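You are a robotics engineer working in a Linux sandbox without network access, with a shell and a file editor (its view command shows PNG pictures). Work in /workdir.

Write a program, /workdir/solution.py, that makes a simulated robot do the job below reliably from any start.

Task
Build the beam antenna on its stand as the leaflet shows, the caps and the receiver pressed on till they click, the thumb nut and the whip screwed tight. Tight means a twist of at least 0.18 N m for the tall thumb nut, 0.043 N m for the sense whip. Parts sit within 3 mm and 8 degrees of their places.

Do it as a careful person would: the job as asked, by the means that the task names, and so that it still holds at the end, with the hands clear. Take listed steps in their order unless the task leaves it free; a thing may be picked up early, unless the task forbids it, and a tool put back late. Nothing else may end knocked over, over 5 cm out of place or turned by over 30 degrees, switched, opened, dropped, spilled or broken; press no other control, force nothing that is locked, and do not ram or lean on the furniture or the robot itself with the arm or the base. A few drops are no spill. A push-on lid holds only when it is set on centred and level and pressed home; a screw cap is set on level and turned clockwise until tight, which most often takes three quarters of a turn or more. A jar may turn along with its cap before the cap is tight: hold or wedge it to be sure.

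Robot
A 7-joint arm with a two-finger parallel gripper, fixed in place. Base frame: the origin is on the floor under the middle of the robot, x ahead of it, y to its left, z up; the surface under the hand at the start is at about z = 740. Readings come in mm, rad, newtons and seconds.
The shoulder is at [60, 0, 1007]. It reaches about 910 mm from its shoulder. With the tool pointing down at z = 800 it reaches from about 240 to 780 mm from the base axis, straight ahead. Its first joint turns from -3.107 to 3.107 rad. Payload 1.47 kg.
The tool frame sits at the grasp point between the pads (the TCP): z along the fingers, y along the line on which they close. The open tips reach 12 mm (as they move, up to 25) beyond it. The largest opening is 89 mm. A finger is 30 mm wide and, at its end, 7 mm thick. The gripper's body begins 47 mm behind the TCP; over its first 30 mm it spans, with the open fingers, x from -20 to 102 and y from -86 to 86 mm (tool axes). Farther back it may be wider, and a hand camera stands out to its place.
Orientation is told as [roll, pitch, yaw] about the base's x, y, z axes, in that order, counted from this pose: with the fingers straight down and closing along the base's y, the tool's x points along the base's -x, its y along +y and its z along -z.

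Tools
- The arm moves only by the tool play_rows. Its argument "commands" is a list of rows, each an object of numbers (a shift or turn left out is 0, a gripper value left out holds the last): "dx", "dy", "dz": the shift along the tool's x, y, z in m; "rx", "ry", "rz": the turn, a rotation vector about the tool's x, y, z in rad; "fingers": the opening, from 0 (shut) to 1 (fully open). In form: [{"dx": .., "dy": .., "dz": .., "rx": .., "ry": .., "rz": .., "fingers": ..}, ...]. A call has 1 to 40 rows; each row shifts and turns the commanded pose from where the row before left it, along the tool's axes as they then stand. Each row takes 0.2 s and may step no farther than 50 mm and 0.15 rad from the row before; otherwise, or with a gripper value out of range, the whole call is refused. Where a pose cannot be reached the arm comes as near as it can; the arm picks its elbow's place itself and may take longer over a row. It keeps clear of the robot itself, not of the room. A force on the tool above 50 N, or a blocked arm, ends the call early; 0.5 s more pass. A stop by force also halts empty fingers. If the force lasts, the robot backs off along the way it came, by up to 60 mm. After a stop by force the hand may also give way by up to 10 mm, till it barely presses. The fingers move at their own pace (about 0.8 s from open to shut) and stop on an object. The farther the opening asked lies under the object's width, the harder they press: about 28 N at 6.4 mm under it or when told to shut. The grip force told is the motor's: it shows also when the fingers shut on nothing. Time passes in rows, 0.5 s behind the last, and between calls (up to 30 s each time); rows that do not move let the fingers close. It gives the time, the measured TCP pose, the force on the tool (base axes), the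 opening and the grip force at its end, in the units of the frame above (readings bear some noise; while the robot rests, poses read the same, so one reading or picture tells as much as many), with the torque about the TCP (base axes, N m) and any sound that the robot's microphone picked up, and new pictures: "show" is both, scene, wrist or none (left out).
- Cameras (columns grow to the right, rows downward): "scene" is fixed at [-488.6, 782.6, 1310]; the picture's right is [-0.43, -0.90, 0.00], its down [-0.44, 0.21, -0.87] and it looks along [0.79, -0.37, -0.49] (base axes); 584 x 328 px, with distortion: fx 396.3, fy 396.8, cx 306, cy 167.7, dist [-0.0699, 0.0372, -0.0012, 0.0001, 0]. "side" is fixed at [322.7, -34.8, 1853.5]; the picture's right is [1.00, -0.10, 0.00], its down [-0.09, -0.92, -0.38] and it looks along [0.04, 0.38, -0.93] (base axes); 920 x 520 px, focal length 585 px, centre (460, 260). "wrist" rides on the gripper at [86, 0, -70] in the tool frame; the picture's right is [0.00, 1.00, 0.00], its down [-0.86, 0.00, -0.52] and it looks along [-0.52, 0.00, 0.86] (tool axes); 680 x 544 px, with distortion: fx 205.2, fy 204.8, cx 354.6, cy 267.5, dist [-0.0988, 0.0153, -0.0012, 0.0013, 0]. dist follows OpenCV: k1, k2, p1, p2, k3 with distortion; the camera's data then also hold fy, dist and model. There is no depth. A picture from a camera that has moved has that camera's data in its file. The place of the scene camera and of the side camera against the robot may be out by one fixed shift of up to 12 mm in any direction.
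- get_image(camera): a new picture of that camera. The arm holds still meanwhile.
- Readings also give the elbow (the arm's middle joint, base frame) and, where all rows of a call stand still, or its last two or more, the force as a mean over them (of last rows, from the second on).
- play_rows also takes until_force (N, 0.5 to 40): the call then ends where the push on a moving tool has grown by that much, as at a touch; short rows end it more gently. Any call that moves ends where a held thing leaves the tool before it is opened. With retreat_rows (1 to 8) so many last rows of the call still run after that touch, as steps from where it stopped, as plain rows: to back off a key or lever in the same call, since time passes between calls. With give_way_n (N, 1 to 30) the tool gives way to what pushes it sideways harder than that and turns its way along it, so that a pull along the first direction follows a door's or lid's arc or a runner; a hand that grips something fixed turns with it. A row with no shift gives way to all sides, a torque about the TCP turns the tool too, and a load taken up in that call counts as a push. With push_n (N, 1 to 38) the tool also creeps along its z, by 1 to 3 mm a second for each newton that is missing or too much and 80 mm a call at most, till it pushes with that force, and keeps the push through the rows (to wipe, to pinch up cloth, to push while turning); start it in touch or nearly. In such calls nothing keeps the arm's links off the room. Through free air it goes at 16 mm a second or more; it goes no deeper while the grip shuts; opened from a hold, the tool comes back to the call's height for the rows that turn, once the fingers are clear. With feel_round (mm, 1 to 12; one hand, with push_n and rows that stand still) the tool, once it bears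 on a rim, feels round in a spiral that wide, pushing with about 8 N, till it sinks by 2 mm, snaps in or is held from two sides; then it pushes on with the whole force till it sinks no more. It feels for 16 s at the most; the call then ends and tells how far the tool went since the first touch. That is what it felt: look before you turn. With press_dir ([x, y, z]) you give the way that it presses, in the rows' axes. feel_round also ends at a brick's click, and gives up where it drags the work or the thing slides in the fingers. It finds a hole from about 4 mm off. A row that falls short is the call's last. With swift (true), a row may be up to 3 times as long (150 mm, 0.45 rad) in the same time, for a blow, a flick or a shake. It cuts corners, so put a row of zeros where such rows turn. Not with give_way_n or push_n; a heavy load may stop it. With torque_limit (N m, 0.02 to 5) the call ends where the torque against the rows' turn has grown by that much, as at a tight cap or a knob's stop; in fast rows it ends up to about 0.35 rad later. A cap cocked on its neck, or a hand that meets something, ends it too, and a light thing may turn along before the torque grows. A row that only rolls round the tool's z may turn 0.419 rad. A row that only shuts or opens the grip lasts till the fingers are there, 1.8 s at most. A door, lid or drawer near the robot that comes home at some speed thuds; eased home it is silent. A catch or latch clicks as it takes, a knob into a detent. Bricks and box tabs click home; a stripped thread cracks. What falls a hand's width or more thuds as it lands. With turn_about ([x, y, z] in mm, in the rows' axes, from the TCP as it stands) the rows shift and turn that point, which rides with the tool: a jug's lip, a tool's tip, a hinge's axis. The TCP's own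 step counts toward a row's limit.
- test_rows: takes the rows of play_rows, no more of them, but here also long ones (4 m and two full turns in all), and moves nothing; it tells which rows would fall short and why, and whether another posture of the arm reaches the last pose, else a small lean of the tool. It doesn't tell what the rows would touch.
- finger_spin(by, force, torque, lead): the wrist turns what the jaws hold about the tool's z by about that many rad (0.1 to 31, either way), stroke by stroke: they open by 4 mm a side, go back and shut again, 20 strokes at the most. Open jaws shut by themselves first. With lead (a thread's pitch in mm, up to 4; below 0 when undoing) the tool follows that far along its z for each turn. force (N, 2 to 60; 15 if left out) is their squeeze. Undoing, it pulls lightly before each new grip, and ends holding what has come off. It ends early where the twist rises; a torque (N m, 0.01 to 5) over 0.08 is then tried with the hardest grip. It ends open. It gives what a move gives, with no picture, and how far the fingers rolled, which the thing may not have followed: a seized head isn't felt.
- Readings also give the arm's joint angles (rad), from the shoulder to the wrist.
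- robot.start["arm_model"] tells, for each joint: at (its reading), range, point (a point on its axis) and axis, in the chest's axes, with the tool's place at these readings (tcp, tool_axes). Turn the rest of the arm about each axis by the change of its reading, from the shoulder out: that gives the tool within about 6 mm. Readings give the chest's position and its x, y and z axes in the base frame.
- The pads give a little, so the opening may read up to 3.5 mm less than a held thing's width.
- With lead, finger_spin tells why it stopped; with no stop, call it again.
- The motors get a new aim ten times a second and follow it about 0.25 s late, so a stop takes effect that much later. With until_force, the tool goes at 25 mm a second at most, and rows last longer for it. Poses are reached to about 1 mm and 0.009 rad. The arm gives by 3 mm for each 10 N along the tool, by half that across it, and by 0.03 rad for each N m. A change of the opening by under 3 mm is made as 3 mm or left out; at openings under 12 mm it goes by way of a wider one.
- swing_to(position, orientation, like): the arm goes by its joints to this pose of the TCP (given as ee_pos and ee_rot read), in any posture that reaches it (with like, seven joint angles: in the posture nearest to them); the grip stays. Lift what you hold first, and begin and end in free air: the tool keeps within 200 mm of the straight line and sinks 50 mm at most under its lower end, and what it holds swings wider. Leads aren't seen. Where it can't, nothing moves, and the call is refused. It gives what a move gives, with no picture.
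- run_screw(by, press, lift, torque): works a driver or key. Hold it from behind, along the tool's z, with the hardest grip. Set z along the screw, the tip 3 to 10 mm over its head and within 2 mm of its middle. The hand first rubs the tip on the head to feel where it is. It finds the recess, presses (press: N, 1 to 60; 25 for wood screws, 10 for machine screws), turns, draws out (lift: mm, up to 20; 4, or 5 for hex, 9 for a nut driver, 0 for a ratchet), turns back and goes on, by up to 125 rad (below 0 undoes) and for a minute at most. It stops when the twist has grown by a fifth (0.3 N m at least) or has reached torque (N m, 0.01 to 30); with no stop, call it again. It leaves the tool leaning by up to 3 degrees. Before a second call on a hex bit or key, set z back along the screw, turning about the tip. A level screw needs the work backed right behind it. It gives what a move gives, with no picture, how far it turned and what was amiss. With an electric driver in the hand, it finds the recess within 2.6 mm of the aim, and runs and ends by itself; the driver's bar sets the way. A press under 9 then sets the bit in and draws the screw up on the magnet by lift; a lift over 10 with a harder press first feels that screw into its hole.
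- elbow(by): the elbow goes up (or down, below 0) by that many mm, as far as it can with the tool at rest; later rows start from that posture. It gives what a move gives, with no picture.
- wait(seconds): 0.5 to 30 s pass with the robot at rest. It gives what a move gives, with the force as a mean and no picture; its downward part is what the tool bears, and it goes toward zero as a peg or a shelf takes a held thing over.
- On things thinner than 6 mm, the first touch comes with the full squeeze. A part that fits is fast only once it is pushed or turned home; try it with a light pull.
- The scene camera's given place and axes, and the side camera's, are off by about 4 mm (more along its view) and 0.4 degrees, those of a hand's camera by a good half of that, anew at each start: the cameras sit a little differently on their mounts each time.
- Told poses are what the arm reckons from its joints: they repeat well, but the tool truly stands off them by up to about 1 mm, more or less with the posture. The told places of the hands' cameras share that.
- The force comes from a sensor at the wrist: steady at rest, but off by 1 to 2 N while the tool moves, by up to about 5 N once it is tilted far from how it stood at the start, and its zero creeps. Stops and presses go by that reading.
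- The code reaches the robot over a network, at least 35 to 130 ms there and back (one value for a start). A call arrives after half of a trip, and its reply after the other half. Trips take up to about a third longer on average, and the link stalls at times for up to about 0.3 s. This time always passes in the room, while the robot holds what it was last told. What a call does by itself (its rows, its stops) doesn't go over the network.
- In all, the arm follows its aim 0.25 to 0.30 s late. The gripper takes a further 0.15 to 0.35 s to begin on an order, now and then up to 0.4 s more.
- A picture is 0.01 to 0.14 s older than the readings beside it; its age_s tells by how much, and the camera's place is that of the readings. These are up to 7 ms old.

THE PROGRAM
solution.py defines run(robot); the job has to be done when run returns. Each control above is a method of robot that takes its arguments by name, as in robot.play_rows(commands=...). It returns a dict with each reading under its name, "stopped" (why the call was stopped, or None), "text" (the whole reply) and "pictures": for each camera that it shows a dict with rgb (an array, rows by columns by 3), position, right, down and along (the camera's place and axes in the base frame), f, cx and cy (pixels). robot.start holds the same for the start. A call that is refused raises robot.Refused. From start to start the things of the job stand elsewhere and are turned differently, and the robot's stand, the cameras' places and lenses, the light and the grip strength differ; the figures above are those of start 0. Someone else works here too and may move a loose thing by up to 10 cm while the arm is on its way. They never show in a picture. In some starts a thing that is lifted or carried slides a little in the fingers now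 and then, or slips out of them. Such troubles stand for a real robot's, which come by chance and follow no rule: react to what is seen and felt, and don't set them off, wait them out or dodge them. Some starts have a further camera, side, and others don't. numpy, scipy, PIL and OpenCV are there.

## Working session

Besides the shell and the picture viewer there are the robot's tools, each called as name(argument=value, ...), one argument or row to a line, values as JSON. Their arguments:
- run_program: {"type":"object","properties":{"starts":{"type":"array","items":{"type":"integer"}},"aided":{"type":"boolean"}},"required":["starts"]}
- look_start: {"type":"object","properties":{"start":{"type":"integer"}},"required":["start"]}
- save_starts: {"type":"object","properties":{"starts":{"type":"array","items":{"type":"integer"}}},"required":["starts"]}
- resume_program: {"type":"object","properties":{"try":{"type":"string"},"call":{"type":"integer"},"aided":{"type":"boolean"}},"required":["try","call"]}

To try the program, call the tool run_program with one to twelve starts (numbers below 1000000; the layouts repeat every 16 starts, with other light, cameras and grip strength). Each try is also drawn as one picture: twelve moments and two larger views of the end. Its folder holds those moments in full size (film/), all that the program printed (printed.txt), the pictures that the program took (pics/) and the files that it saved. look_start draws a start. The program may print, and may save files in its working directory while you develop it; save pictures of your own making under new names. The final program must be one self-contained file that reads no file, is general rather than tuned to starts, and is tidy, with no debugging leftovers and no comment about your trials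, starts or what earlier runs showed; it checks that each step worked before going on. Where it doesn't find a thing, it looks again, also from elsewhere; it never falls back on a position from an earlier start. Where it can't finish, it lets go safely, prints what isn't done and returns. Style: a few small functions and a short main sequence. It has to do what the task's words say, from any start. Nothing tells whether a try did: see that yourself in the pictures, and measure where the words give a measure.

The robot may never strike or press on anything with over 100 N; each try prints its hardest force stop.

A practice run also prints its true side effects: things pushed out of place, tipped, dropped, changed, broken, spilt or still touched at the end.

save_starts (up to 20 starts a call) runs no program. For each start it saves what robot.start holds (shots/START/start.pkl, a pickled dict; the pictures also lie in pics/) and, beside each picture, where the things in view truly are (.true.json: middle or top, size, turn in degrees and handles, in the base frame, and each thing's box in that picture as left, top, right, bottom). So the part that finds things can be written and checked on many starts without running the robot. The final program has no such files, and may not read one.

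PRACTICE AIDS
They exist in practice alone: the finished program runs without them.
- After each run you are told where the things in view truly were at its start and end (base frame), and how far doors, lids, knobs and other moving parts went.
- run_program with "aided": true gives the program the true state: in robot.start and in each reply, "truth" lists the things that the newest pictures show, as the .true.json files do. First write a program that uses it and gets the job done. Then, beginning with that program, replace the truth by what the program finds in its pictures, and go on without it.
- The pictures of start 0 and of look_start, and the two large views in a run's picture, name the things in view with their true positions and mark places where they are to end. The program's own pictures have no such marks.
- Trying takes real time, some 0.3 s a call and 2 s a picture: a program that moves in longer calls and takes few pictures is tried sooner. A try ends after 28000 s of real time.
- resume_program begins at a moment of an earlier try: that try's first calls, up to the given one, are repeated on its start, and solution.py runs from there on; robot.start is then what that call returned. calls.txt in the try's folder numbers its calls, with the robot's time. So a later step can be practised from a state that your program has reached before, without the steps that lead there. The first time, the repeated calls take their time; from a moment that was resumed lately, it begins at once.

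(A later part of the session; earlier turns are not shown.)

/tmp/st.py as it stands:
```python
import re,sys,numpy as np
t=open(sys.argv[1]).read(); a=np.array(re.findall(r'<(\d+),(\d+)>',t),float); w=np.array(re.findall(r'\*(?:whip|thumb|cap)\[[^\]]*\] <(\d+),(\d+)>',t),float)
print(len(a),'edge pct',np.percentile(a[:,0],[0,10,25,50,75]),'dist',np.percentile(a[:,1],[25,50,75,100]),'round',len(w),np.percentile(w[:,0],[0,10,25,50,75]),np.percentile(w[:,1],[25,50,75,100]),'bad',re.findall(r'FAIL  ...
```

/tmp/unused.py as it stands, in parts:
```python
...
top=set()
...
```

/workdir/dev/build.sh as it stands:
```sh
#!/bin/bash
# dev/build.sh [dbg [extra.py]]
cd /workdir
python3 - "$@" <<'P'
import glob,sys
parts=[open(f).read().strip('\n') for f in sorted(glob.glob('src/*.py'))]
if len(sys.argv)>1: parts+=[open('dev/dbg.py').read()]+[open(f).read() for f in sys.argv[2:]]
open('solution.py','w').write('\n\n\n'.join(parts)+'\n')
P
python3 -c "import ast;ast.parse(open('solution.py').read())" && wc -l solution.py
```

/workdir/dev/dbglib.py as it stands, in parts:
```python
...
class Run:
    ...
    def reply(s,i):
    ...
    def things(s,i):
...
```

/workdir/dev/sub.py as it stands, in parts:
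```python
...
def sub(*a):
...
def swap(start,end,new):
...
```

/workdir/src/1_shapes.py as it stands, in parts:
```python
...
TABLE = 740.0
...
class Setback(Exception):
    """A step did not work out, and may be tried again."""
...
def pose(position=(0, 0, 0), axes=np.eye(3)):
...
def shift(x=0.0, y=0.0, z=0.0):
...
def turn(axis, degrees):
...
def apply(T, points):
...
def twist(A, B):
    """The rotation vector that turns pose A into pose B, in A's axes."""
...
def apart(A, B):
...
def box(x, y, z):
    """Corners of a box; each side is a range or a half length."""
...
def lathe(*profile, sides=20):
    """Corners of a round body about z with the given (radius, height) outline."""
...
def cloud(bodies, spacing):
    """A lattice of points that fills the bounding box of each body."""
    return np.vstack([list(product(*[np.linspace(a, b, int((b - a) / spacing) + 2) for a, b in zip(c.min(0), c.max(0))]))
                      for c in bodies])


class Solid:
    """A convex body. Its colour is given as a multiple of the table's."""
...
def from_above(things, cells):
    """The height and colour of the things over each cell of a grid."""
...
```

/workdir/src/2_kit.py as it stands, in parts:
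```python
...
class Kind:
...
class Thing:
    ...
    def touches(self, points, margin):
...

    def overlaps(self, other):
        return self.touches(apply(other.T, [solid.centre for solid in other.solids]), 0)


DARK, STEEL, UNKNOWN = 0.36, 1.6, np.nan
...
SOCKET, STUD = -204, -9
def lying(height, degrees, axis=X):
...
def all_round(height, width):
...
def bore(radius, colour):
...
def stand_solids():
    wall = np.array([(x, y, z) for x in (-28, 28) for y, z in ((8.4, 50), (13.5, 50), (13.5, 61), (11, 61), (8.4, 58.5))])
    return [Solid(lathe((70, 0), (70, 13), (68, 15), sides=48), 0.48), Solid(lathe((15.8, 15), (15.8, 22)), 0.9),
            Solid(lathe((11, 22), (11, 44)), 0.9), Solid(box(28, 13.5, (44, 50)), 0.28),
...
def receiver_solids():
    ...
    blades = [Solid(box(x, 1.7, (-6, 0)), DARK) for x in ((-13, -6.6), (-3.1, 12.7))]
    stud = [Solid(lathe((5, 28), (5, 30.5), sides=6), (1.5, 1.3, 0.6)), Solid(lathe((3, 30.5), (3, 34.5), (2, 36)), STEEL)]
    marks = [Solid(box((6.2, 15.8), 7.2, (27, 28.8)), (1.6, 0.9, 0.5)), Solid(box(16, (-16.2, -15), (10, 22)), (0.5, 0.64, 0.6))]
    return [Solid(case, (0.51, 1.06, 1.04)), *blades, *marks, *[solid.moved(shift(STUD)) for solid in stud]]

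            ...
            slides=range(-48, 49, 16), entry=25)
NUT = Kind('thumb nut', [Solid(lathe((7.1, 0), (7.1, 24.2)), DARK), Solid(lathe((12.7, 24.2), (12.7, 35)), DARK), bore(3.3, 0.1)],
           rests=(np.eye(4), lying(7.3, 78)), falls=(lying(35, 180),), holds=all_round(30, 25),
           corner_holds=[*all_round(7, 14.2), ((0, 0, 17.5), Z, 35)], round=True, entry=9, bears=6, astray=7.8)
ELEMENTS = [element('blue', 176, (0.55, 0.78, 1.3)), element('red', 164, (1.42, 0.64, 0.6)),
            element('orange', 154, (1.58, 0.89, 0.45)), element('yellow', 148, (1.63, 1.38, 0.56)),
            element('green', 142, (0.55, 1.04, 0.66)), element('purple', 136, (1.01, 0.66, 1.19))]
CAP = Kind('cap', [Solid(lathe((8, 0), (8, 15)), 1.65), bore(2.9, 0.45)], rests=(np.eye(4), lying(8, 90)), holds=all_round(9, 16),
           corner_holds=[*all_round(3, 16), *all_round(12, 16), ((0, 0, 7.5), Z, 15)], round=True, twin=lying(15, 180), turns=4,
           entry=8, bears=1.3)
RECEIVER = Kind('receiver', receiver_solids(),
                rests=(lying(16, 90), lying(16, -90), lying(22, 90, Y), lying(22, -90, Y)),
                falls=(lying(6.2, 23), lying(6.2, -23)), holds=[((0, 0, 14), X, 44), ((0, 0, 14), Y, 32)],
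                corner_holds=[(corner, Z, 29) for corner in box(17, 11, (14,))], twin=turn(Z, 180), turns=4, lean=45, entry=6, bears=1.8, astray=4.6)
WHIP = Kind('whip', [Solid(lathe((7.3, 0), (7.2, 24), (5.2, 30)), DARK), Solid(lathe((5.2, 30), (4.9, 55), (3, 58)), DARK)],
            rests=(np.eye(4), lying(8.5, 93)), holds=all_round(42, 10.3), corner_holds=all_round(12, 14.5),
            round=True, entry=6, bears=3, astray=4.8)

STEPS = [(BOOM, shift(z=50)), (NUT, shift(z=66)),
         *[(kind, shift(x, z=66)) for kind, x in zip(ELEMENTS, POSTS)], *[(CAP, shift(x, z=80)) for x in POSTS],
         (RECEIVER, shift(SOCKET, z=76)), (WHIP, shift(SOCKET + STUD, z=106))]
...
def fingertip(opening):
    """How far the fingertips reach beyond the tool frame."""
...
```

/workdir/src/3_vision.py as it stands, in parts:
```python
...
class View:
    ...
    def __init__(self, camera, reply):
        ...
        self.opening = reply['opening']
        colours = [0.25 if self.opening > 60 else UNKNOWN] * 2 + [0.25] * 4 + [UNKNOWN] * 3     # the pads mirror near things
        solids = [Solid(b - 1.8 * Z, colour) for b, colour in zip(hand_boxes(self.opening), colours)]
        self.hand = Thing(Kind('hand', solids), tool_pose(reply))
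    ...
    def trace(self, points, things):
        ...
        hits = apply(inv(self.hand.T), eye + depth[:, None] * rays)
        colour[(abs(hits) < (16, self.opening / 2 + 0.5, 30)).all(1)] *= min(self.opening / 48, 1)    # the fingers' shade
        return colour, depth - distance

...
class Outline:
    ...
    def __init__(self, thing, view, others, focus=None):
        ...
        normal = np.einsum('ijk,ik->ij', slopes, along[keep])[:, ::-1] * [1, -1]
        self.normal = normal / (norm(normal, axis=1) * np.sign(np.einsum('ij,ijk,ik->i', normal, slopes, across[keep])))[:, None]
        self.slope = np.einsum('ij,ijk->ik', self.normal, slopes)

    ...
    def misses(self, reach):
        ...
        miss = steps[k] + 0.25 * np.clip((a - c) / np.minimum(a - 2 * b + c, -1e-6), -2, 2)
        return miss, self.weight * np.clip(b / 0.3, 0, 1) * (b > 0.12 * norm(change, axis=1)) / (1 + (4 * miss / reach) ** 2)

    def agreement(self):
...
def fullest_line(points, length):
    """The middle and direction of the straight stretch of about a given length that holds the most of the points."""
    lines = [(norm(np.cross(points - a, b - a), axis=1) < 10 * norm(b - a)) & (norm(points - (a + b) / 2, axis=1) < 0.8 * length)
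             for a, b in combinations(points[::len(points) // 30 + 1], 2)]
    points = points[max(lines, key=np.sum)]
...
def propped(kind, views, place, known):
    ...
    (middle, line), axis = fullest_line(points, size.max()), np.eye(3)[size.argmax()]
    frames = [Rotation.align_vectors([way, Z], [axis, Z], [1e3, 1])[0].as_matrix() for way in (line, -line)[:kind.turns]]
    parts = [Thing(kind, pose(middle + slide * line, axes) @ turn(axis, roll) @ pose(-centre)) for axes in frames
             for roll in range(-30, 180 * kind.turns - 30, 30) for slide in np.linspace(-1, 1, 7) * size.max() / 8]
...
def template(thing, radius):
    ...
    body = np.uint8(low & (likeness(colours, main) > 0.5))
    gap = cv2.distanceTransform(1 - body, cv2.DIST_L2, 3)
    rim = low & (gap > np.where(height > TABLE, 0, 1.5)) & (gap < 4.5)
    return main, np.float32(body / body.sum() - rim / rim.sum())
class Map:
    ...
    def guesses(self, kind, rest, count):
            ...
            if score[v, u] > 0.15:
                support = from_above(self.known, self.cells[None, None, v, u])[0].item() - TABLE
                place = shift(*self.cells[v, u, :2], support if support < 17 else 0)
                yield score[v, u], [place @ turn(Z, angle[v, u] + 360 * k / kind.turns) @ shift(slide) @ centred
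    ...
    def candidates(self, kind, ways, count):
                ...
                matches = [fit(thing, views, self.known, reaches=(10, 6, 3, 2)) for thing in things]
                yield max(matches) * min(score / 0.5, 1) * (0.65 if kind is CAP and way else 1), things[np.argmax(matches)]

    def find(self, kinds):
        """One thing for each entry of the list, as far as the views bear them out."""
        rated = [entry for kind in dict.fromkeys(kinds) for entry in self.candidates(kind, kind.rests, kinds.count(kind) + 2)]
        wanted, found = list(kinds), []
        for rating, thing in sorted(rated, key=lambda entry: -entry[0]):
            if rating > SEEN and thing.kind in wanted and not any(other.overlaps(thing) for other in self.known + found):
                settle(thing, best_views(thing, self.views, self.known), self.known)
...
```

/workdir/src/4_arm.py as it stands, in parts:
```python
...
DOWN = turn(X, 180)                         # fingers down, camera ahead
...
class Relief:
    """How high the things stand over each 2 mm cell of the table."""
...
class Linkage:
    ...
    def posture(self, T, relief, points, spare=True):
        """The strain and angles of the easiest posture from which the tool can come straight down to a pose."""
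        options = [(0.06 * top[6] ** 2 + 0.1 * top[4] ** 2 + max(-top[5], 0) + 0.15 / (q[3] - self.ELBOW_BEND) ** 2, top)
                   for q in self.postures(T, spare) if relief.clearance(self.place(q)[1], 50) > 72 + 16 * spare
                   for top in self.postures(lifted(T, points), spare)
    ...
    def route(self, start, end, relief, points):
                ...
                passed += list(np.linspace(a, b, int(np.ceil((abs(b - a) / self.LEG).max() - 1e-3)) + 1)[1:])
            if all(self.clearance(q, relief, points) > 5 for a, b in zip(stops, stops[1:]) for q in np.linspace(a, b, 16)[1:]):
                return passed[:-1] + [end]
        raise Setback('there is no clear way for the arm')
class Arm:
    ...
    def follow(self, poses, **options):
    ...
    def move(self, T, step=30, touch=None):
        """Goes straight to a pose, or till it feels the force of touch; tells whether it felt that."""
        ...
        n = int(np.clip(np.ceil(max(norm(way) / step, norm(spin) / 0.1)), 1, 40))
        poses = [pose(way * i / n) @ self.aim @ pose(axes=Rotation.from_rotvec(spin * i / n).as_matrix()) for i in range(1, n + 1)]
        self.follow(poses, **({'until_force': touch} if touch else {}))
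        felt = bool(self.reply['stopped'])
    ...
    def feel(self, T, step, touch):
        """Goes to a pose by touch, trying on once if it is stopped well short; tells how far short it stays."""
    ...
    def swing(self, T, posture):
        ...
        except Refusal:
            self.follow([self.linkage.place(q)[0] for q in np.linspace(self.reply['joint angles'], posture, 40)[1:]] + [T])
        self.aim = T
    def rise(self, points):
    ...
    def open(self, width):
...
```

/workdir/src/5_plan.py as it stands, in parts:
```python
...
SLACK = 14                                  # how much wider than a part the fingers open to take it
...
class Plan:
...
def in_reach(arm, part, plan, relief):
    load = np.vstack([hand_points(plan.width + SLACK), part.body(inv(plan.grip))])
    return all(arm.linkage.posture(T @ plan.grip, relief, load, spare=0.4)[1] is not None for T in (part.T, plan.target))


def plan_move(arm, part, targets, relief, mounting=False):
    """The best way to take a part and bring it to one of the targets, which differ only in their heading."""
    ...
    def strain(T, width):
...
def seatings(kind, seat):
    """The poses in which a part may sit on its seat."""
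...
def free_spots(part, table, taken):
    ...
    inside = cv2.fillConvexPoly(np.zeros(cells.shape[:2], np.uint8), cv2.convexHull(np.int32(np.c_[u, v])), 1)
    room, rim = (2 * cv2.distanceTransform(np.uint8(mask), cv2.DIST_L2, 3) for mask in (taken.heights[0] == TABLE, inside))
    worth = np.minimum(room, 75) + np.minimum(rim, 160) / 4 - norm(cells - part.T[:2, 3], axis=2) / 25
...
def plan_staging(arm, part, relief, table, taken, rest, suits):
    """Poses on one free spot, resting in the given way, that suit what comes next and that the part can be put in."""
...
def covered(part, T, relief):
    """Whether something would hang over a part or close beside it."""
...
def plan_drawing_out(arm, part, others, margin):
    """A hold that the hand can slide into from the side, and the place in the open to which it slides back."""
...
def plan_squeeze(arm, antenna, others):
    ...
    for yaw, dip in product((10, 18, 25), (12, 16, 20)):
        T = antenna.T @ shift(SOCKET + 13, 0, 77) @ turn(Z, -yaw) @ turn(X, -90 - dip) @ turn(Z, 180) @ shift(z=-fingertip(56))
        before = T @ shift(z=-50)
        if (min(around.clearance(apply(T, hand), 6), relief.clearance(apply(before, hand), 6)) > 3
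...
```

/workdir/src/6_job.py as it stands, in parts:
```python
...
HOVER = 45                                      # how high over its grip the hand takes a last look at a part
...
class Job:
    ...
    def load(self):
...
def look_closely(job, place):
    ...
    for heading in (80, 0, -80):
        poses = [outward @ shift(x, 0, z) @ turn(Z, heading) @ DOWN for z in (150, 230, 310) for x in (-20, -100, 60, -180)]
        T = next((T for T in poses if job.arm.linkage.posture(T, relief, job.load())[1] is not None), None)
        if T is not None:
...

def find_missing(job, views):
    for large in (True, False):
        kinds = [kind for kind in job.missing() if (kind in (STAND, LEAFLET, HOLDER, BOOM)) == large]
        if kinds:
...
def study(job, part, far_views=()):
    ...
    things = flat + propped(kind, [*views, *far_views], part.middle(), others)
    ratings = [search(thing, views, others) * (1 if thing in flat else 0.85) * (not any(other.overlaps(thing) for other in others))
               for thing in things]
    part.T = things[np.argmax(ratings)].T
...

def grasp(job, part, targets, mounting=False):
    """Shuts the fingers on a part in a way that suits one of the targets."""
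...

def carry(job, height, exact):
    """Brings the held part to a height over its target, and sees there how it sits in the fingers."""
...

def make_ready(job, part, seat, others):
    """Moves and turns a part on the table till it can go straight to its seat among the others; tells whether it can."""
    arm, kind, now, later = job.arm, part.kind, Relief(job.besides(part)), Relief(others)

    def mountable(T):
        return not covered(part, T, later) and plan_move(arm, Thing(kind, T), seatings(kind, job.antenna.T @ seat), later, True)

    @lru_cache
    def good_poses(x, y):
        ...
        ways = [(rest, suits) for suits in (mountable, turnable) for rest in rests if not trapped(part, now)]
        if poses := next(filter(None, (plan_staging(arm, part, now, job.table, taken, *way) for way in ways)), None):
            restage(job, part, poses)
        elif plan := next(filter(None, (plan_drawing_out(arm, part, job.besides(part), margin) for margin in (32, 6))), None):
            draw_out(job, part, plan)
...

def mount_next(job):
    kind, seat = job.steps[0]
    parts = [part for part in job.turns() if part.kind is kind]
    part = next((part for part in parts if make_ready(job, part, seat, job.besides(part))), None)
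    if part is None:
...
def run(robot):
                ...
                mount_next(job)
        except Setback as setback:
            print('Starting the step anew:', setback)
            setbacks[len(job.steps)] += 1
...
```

```bash
cd /workdir; cat > /tmp/tidy.py <<'E'
exec(open('/workdir/dev/sub.py').read())
sub("""    return np.vstack([list(product(*[np.linspace(a, b, int((b - a) / spacing) + 2) for a, b in zip(c.min(0), c.max(0))]))
                      for c in bodies])""",
"""    sides = [[np.linspace(a, b, int((b - a) / spacing) + 2) for a, b in zip(c.min(0), c.max(0))] for c in bodies]
    return np.vstack([list(product(*three)) for three in sides])""")
sub("""    wall = np.array([(x, y, z) for x in (-28, 28) for y, z in ((8.4, 50), (13.5, 50), (13.5, 61), (11, 61), (8.4, 58.5))])
""","""    section = ((8.4, 50), (13.5, 50), (13.5, 61), (11, 61), (8.4, 58.5))
    wall = np.array([(x, y, z) for x in (-28, 28) for y, z in section])
""")
sub("(1.5, 1.3, 0.6)), Solid(lathe((3, 30.5)","(1.5, 1.3, 0.6)),\n            Solid(lathe((3, 30.5)")
sub("(1.6, 0.9, 0.5)), Solid(box(16,","(1.6, 0.9, 0.5)),\n             Solid(box(16,")
swap("NUT = Kind(","ELEMENTS = [","""NUT = Kind('thumb nut',
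           [Solid(lathe((7.1, 0), (7.1, 24.2)), DARK), Solid(lathe((12.7, 24.2), (12.7, 35)), DARK), bore(3.3, 0.1)],
           rests=(np.eye(4), lying(7.3, 78)), falls=(lying(35, 180),),
           holds=all_round(30, 25), corner_holds=[*all_round(7, 14.2), ((0, 0, 17.5), Z, 35)],
           round=True, entry=9, bears=6, astray=7.8)
""")
swap("CAP = Kind(","\nSTEPS = [","""CAP = Kind('cap', [Solid(lathe((8, 0), (8, 15)), 1.65), bore(2.9, 0.45)], rests=(np.eye(4), lying(8, 90)),
           holds=all_round(9, 16), corner_holds=[*all_round(3, 16), *all_round(12, 16), ((0, 0, 7.5), Z, 15)],
           round=True, twin=lying(15, 180), turns=4, entry=8, bears=1.3)
RECEIVER = Kind('receiver', receiver_solids(),
                rests=(lying(16, 90), lying(16, -90), lying(22, 90, Y), lying(22, -90, Y)),
                falls=(lying(6.2, 23), lying(6.2, -23)), holds=[((0, 0, 14), X, 44), ((0, 0, 14), Y, 32)],
                corner_holds=[(corner, Z, 29) for corner in box(17, 11, (14,))],
                twin=turn(Z, 180), turns=4, lean=45, entry=6, bears=1.8, astray=4.6)
WHIP = Kind('whip',
            [Solid(lathe((7.3, 0), (7.2, 24), (5.2, 30)), DARK), Solid(lathe((5.2, 30), (4.9, 55), (3, 58)), DARK)],
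            rests=(np.eye(4), lying(8.5, 93)), holds=all_round(42, 10.3), corner_holds=all_round(12, 14.5),
            round=True, entry=6, bears=3, astray=4.8)
""")
sub("""        colours = [0.25 if self.opening > 60 else UNKNOWN] * 2 + [0.25] * 4 + [UNKNOWN] * 3     # the pads mirror near things
""","""        pad = 0.25 if self.opening > 60 else UNKNOWN            # the pads mirror things near them
        colours = [pad] * 2 + [0.25] * 4 + [UNKNOWN] * 3
""")
sub("""        colour[(abs(hits) < (16, self.opening / 2 + 0.5, 30)).all(1)] *= min(self.opening / 48, 1)    # the fingers' shade
""","""        shaded_by_fingers = (abs(hits) < (16, self.opening / 2 + 0.5, 30)).all(1)
        colour[shaded_by_fingers] *= min(self.opening / 48, 1)
""")
sub("""        self.normal = normal / (norm(normal, axis=1) * np.sign(np.einsum('ij,ijk,ik->i', normal, slopes, across[keep])))[:, None]
""","""        side = np.sign(np.einsum('ij,ijk,ik->i', normal, slopes, across[keep]))
        self.normal = normal / (norm(normal, axis=1) * side)[:, None]
""")
sub("""        return miss, self.weight * np.clip(b / 0.3, 0, 1) * (b > 0.12 * norm(change, axis=1)) / (1 + (4 * miss / reach) ** 2)
""","""        clearness = np.clip(b / 0.3, 0, 1) * (b > 0.12 * norm(change, axis=1))
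        return miss, self.weight * clearness / (1 + (4 * miss / reach) ** 2)
""")
sub("< 10 * norm(b - a)) & (norm(points","< 10 * norm(b - a))\n             & (norm(points")
sub("[1e3, 1])[0].as_matrix() for way in","[1e3, 1])[0].as_matrix()\n              for way in")
sub("""                support = from_above(self.known, self.cells[None, None, v, u])[0].item() - TABLE
                place = shift(*self.cells[v, u, :2], support if support < 17 else 0)""",
"""                ground = from_above(self.known, self.cells[None, None, v, u])[0].item() - TABLE
                place = shift(*self.cells[v, u, :2], ground if ground < 17 else 0)""")
sub("""                yield max(matches) * min(score / 0.5, 1) * (0.65 if kind is CAP and way else 1), things[np.argmax(matches)]
""","""                rating = max(matches) * min(score / 0.5, 1) * (0.65 if kind is CAP and way else 1)
                yield rating, things[np.argmax(matches)]
""")
sub("for kind in dict.fromkeys(kinds) for entry in self","for kind in dict.fromkeys(kinds)\n                 for entry in self")
sub("""    def overlaps(self, other):
        return self.touches(apply(other.T, [solid.centre for solid in other.solids]), 0)
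""","""    def lies_in(self, others):
        return any(other.touches(apply(self.T, [solid.centre for solid in self.solids]), 0) for other in others)
""")
sub("not any(other.overlaps(thing) for other in self.known + found):","not thing.lies_in(self.known + found):")
sub("* (not any(other.overlaps(thing) for other in others))\n","* (not thing.lies_in(others))\n")
sub("""        options = [(0.06 * top[6] ** 2 + 0.1 * top[4] ** 2 + max(-top[5], 0) + 0.15 / (q[3] - self.ELBOW_BEND) ** 2, top)
""","""        def strain(low, top):
            return 0.06 * top[6] ** 2 + 0.1 * top[4] ** 2 + max(-top[5], 0) + 0.15 / (low[3] - self.ELBOW_BEND) ** 2

        options = [(strain(q, top), top)
""")
sub("relief, points) > 5 for a, b in zip(stops, stops[1:]) for q in","relief, points) > 5\n                   for a, b in zip(stops, stops[1:]) for q in")
sub("""        poses = [pose(way * i / n) @ self.aim @ pose(axes=Rotation.from_rotvec(spin * i / n).as_matrix()) for i in range(1, n + 1)]""",
"""        poses = [pose(way * i / n) @ self.aim @ pose(axes=Rotation.from_rotvec(spin * i / n).as_matrix())
                 for i in range(1, n + 1)]""")
sub("""            self.follow([self.linkage.place(q)[0] for q in np.linspace(self.reply['joint angles'], posture, 40)[1:]] + [T])""",
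"""            passed = np.linspace(self.reply['joint angles'], posture, 40)[1:]
            self.follow([self.linkage.place(q)[0] for q in passed] + [T])""")
sub("spare=0.4)[1] is not None for T in","spare=0.4)[1] is not None\n               for T in")
sub("cv2.DIST_L2, 3) for mask in (taken","cv2.DIST_L2, 3)\n                 for mask in (taken")
sub("""        T = antenna.T @ shift(SOCKET + 13, 0, 77) @ turn(Z, -yaw) @ turn(X, -90 - dip) @ turn(Z, 180) @ shift(z=-fingertip(56))
""","""        tips = antenna.T @ shift(SOCKET + 13, 0, 77) @ turn(Z, -yaw) @ turn(X, -90 - dip) @ turn(Z, 180)
        T = tips @ shift(z=-fingertip(56))
""")
sub("@ DOWN for z in (150, 230, 310)","@ DOWN\n                 for z in (150, 230, 310)")
sub('"""Moves and turns a part on the table till it can go straight to its seat among the others; tells whether it can."""',
    '"""Moves and turns a part on the table till it can go straight to its seat; tells whether it can."""')
sub("""    arm, kind, now, later = job.arm, part.kind, Relief(job.besides(part)), Relief(others)

    def mountable(T):
        return not covered(part, T, later) and plan_move(arm, Thing(kind, T), seatings(kind, job.antenna.T @ seat), later, True)
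""","""    arm, kind, now, later = job.arm, part.kind, Relief(job.besides(part)), Relief(others)

    def mountable(T):
        targets = seatings(kind, job.antenna.T @ seat)
        return not covered(part, T, later) and plan_move(arm, Thing(kind, T), targets, later, mounting=True)
""")
sub("""        elif plan := next(filter(None, (plan_drawing_out(arm, part, job.besides(part), margin) for margin in (32, 6))), None):""",
"""        elif plan := first_found(plan_drawing_out(arm, part, job.besides(part), margin) for margin in (32, 6)):""")
sub("""        if poses := next(filter(None, (plan_staging(arm, part, now, job.table, taken, *way) for way in ways)), None):""",
"""        if poses := first_found(plan_staging(arm, part, now, job.table, taken, *way) for way in ways):""")
sub("""def make_ready(job""","""def first_found(attempts):
    return next(filter(None, attempts), None)


def make_ready(job""")
sub("""    part = next((part for part in parts if make_ready(job, part, seat, job.besides(part))), None)""",
"""    part = first_found(part for part in parts if make_ready(job, part, seat, job.besides(part)))""")
# grasp in two steps
swap("def grasp(job","def carry(job",'''def hover(job, part, targets, mounting):
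    """Brings the open hand over a part, following it if it has been moved; returns the plan for taking it."""
    arm, relief, plan = job.arm, Relief(job.besides(part)), None
    for look in range(5):
        plan = plan or plan_move(arm, part, targets, relief, mounting)
        if plan is None:
            raise Setback(f'there is no way to take the {part.kind.name}')
        above, before = shift(z=HOVER) @ part.T @ plan.grip, part.T
        if look and apart(above, arm.aim) < 15 and norm(twist(arm.aim, above)) < 0.3:
            arm.move(above)
            return plan
        arm.rise(job.load())
        arm.open(plan.width + SLACK)
        job.travel(part.T @ plan.grip)
        arm.move(above)
        locate(job, part)
        if apart(before, part.T) > 2.5 or norm(twist(before, part.T)) > 0.1:
            plan = None
    raise Setback(f'the {part.kind.name} does not stay put')


def grasp(job, part, targets, mounting=False):
    """Shuts the fingers on a part in a way that suits one of the targets."""
    arm, job.handled = job.arm, part
    plan = hover(job, part, targets, mounting)
    if arm.feel(part.T @ plan.grip, 5, 4) > 4:
        raise Setback(f'something is in the way of the {part.kind.name}')
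    if arm.reply['stopped']:
        arm.move(shift(z=1) @ arm.aim)
    arm.open(0)
    if not arm.holds(plan.width):
        arm.open(plan.width + SLACK)
        raise Setback(f'the fingers missed the {part.kind.name}')
    offset = inv(part.T @ plan.grip) @ arm.T
    plan.grip = plan.grip @ shift(offset[0, 3], 0, offset[2, 3])
    job.held, job.plan, job.taken_from = part, plan, arm.aim


''')
sub("""def mount_next(job):
""",'''def mount_next(job):
    """Does the next step of the leaflet."""
''')
sub("""def find_missing(job, views):
""",'''def find_missing(job, views):
    """Adds the things not yet known that the views show: first the large ones, then the small ones among them."""
''')
sub("        except Setback as setback:\n            print('Starting the step anew:', setback)","        except (Setback, ValueError) as setback:\n            print('Starting the step anew:', setback)")
E
python3 /tmp/tidy.py; dev/build.sh; awk 'length>120{print FILENAME":"FNR":"length": "$0}' src/*.py; python3 /tmp/unused.py; grep -n "overlaps" -r src dev /tmp/*.py /tmp/*.sh | grep -v tidy.py; cat /tmp/pl.sh /tmp/all.sh
```

```text
1480 solution.py
unused top ['run']
stored never read []
long make_ready 29
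dev/t_find.py:17:            nx=[t.score for t in m.rated if t.kind is kind and not any(o.overlaps(t) or apart(o.T,t.T)<30 for o in found+known)]
cd /workdir; (timeout 560 python3 dev/t_plan.py 0 2 4 6 8 10 12 14 > /tmp/a.txt 2>&1 & timeout 560 python3 dev/t_plan.py 1 3 5 7 9 11 13 15 > /tmp/b.txt 2>&1; wait); sort -n /tmp/a.txt /tmp/b.txt
python3 - <<'P'
import cv2,numpy as np
ims=[cv2.imread(f'/tmp/p{s}.png') for s in range(16)]
cv2.imwrite('/tmp/v.png',np.vstack([np.hstack(ims[i:i+4]) for i in range(0,16,4)]))
P
cd /workdir; (python3 dev/t_find.py 0 2 4 6 8 10 12 14 > /tmp/a.txt &  python3 dev/t_find.py 1 3 5 7 9 11 13 15 > /tmp/b.txt; wait); sort -n /tmp/a.txt /tmp/b.txt
```

```bash
cd /workdir; python3 - <<'E'
exec(open('/workdir/dev/sub.py').read())
sub("except (Setback, ValueError) as setback:\n","except (Setback, ValueError) as setback:        # a fit that breaks down raises ValueError\n")
E
dev/build.sh; bash /tmp/pl.sh > /tmp/f.txt; python3 /tmp/st.py /tmp/f.txt | tail -20; grep -ci "error\|traceback" /tmp/f.txt
```

```text
1480 solution.py
119 edge pct [ 86. 136. 164. 198. 211.] dist [ 88. 150. 249. 852.] round 75 [111.  125.6 163.  202.  213. ] [ 81. 153. 282. 852.] bad [] lines 16
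0
```

```bash
cd /workdir; timeout 560 bash /tmp/all.sh 2>&1 | cut -c1-220 | tail -20
```

```text
Traceback (most recent call last):
  File "/workdir/dev/t_find.py", line 17, in <module>
    nx=[t.score for t in m.rated if t.kind is kind and not any(o.overlaps(t) or apart(o.T,t.T)<30 for o in found+known)]
                                                           ~~~^^^^^^^^^^^^^^^^^^^^^^^^^^^^^^^^^^^^^^^^^^^^^^^^^^^^^^^^^
  File "/workdir/dev/t_find.py", line 17, in <genexpr>
    nx=[t.score for t in m.rated if t.kind is kind and not any(o.overlaps(t) or apart(o.T,t.T)<30 for o in found+known)]
                                                               ^^^^^^^^^^
AttributeError: 'Thing' object has no attribute 'overlaps'
Traceback (most recent call last):
  File "/workdir/dev/t_find.py", line 17, in <module>
    nx=[t.score for t in m.rated if t.kind is kind and not any(o.overlaps(t) or apart(o.T,t.T)<30 for o in found+known)]
                                                           ~~~^^^^^^^^^^^^^^^^^^^^^^^^^^^^^^^^^^^^^^^^^^^^^^^^^^^^^^^^^
  File "/workdir/dev/t_find.py", line 17, in <genexpr>
    nx=[t.score for t in m.rated if t.kind is kind and not any(o.overlaps(t) or apart(o.T,t.T)<30 for o in found+known)]
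                                                               ^^^^^^^^^^
AttributeError: 'Thing' object has no attribute 'overlaps'
```

```bash
cd /workdir; sed -i 's/o.overlaps(t)/t.lies_in([o])/' dev/t_find.py; timeout 560 bash /tmp/all.sh 2>&1 | cut -c1-200 | tail -20; grep -nE "open\(['\"]|pickle|_log|truth|dbg" solution.py | head; md5sum solution.py; cp solution.py bak/solution_clean_v1.py
```

```text
 0 sta:62/7 boo:75/0 hol:56/13 lea:73/4 blu:X/24 red:78/0 ora:78/7 yel:79/7 gre:77/7 pur:75/6 rec:61/6 cap:55/15(n6,l0) thu:67/11 whi:79/32 47s
 1 sta:50/0 boo:65/0 hol:56/12 lea:66/7 blu:74/0 red:67/0 ora:67/0 yel:72/7 gre:74/7 pur:66/6 rec:51/7 cap:65/15(n6,l0) thu:47/0!7 whi:83/21 48s
 2 sta:60/5 boo:52/0 hol:62/0 lea:76/16 blu:79/0 red:76/0 ora:72/0 yel:70/0 gre:77/6 pur:73/7 rec:57/6 cap:73/17(n6,l0) thu:61/10 whi:83/30 45s
 3 sta:55/0 boo:70/0 hol:60/0 lea:74/1 blu:76/0 red:75/0 ora:68/0 yel:72/4 gre:73/6 pur:73/5 rec:50/6 cap:58/0(n6,l0) thu:71/16 whi:85/41 46s
 4 sta:48/5 boo:71/0 hol:69/17 lea:58/12 blu:67/0 red:69/0 ora:68/6 yel:67/7 gre:71/7 pur:58/0 rec:59/4 cap:73/17(n6,l0) thu:48/6!5 whi:70/27 43s
 5 sta:53/3 boo:81/0 hol:55/15 lea:64/27 blu:81/0 red:79/0 ora:70/5 yel:77/8 gre:80/6 pur:79/6 rec:55/6 cap:76/17(n6,l0) thu:78/0 whi:76/19 47s
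 6 sta:59/3 boo:79/0 hol:59/8 lea:82/5 blu:73/0 red:81/0 ora:74/0 yel:82/8 gre:78/9 pur:82/8 rec:53/7 cap:69/14(n6,l0) thu:77/19 whi:81/37 45s
 7 sta:59/1 boo:80/0 hol:67/8 lea:70/19 blu:83/0 red:82/0 ora:78/6 yel:71/5 gre:81/9 pur:79/6 rec:59/7!4 cap:75/3(n6,l0) thu:79/18 whi:84/19 47s
 8 sta:47/8 boo:80/0 hol:66/17 lea:77/26 blu:78/0 red:81/0 ora:72/7 yel:78/0 gre:79/7 pur:75/8 rec:67/0 cap:74/13(n5,l0) thu:73/9 whi:81/26 50s
 9 sta:62/0 boo:77/0 hol:57/0 lea:78/14 blu:81/0 red:82/0 ora:78/4 yel:78/6 gre:78/8 pur:82/6 rec:62/5 cap:80/0(n6,l0) thu:66/17 whi:86/29 46s
10 sta:52/6 boo:83/0 hol:47/5 lea:68/4 blu:82/0 red:77/0 ora:75/0 yel:79/7 gre:83/7 pur:78/7 rec:73/5 cap:74/4(n6,l0) thu:78/0 whi:83/0 48s
11 sta:57/4 boo:82/0 hol:61/16 lea:71/9 blu:79/0 red:73/0 ora:76/8 yel:78/8 gre:75/0 pur:77/7 rec:61/6 cap:82/18(n6,l0) thu:83/0 whi:88/3 48s
12 sta:45/0 boo:80/0 hol:55/0 lea:72/16 blu:80/0 red:77/0 ora:71/7 yel:74/0 gre:77/7 pur:81/8 rec:67/5 cap:79/11(n6,l0) thu:73/0 whi:90/11 51s
13 sta:52/4 boo:54/0 hol:65/16 lea:59/26 blu:69/0 red:70/0 ora:59/5 yel:71/0 gre:69/9 pur:71/7 rec:53/6 cap:70/14(n6,l0) thu:55/24 whi:79/22 51s
14 sta:49/4 boo:78/0 hol:37/13 lea:67/4 blu:69/0 red:69/0 ora:65/0 yel:70/0 gre:66/7 pur:70/5 rec:45/7 cap:59/16(n6,l0) thu:64/0 whi:79/0 52s
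15 sta:58/3 boo:72/0 hol:58/0 lea:82/15 blu:81/0 red:79/0 ora:73/8 yel:76/7 gre:69/7 pur:77/7 rec:65/4 cap:82/15(n6,l0) thu:58/16 whi:79/29 48s
b6c80bd006da7803d396c29e70902022  solution.py
```

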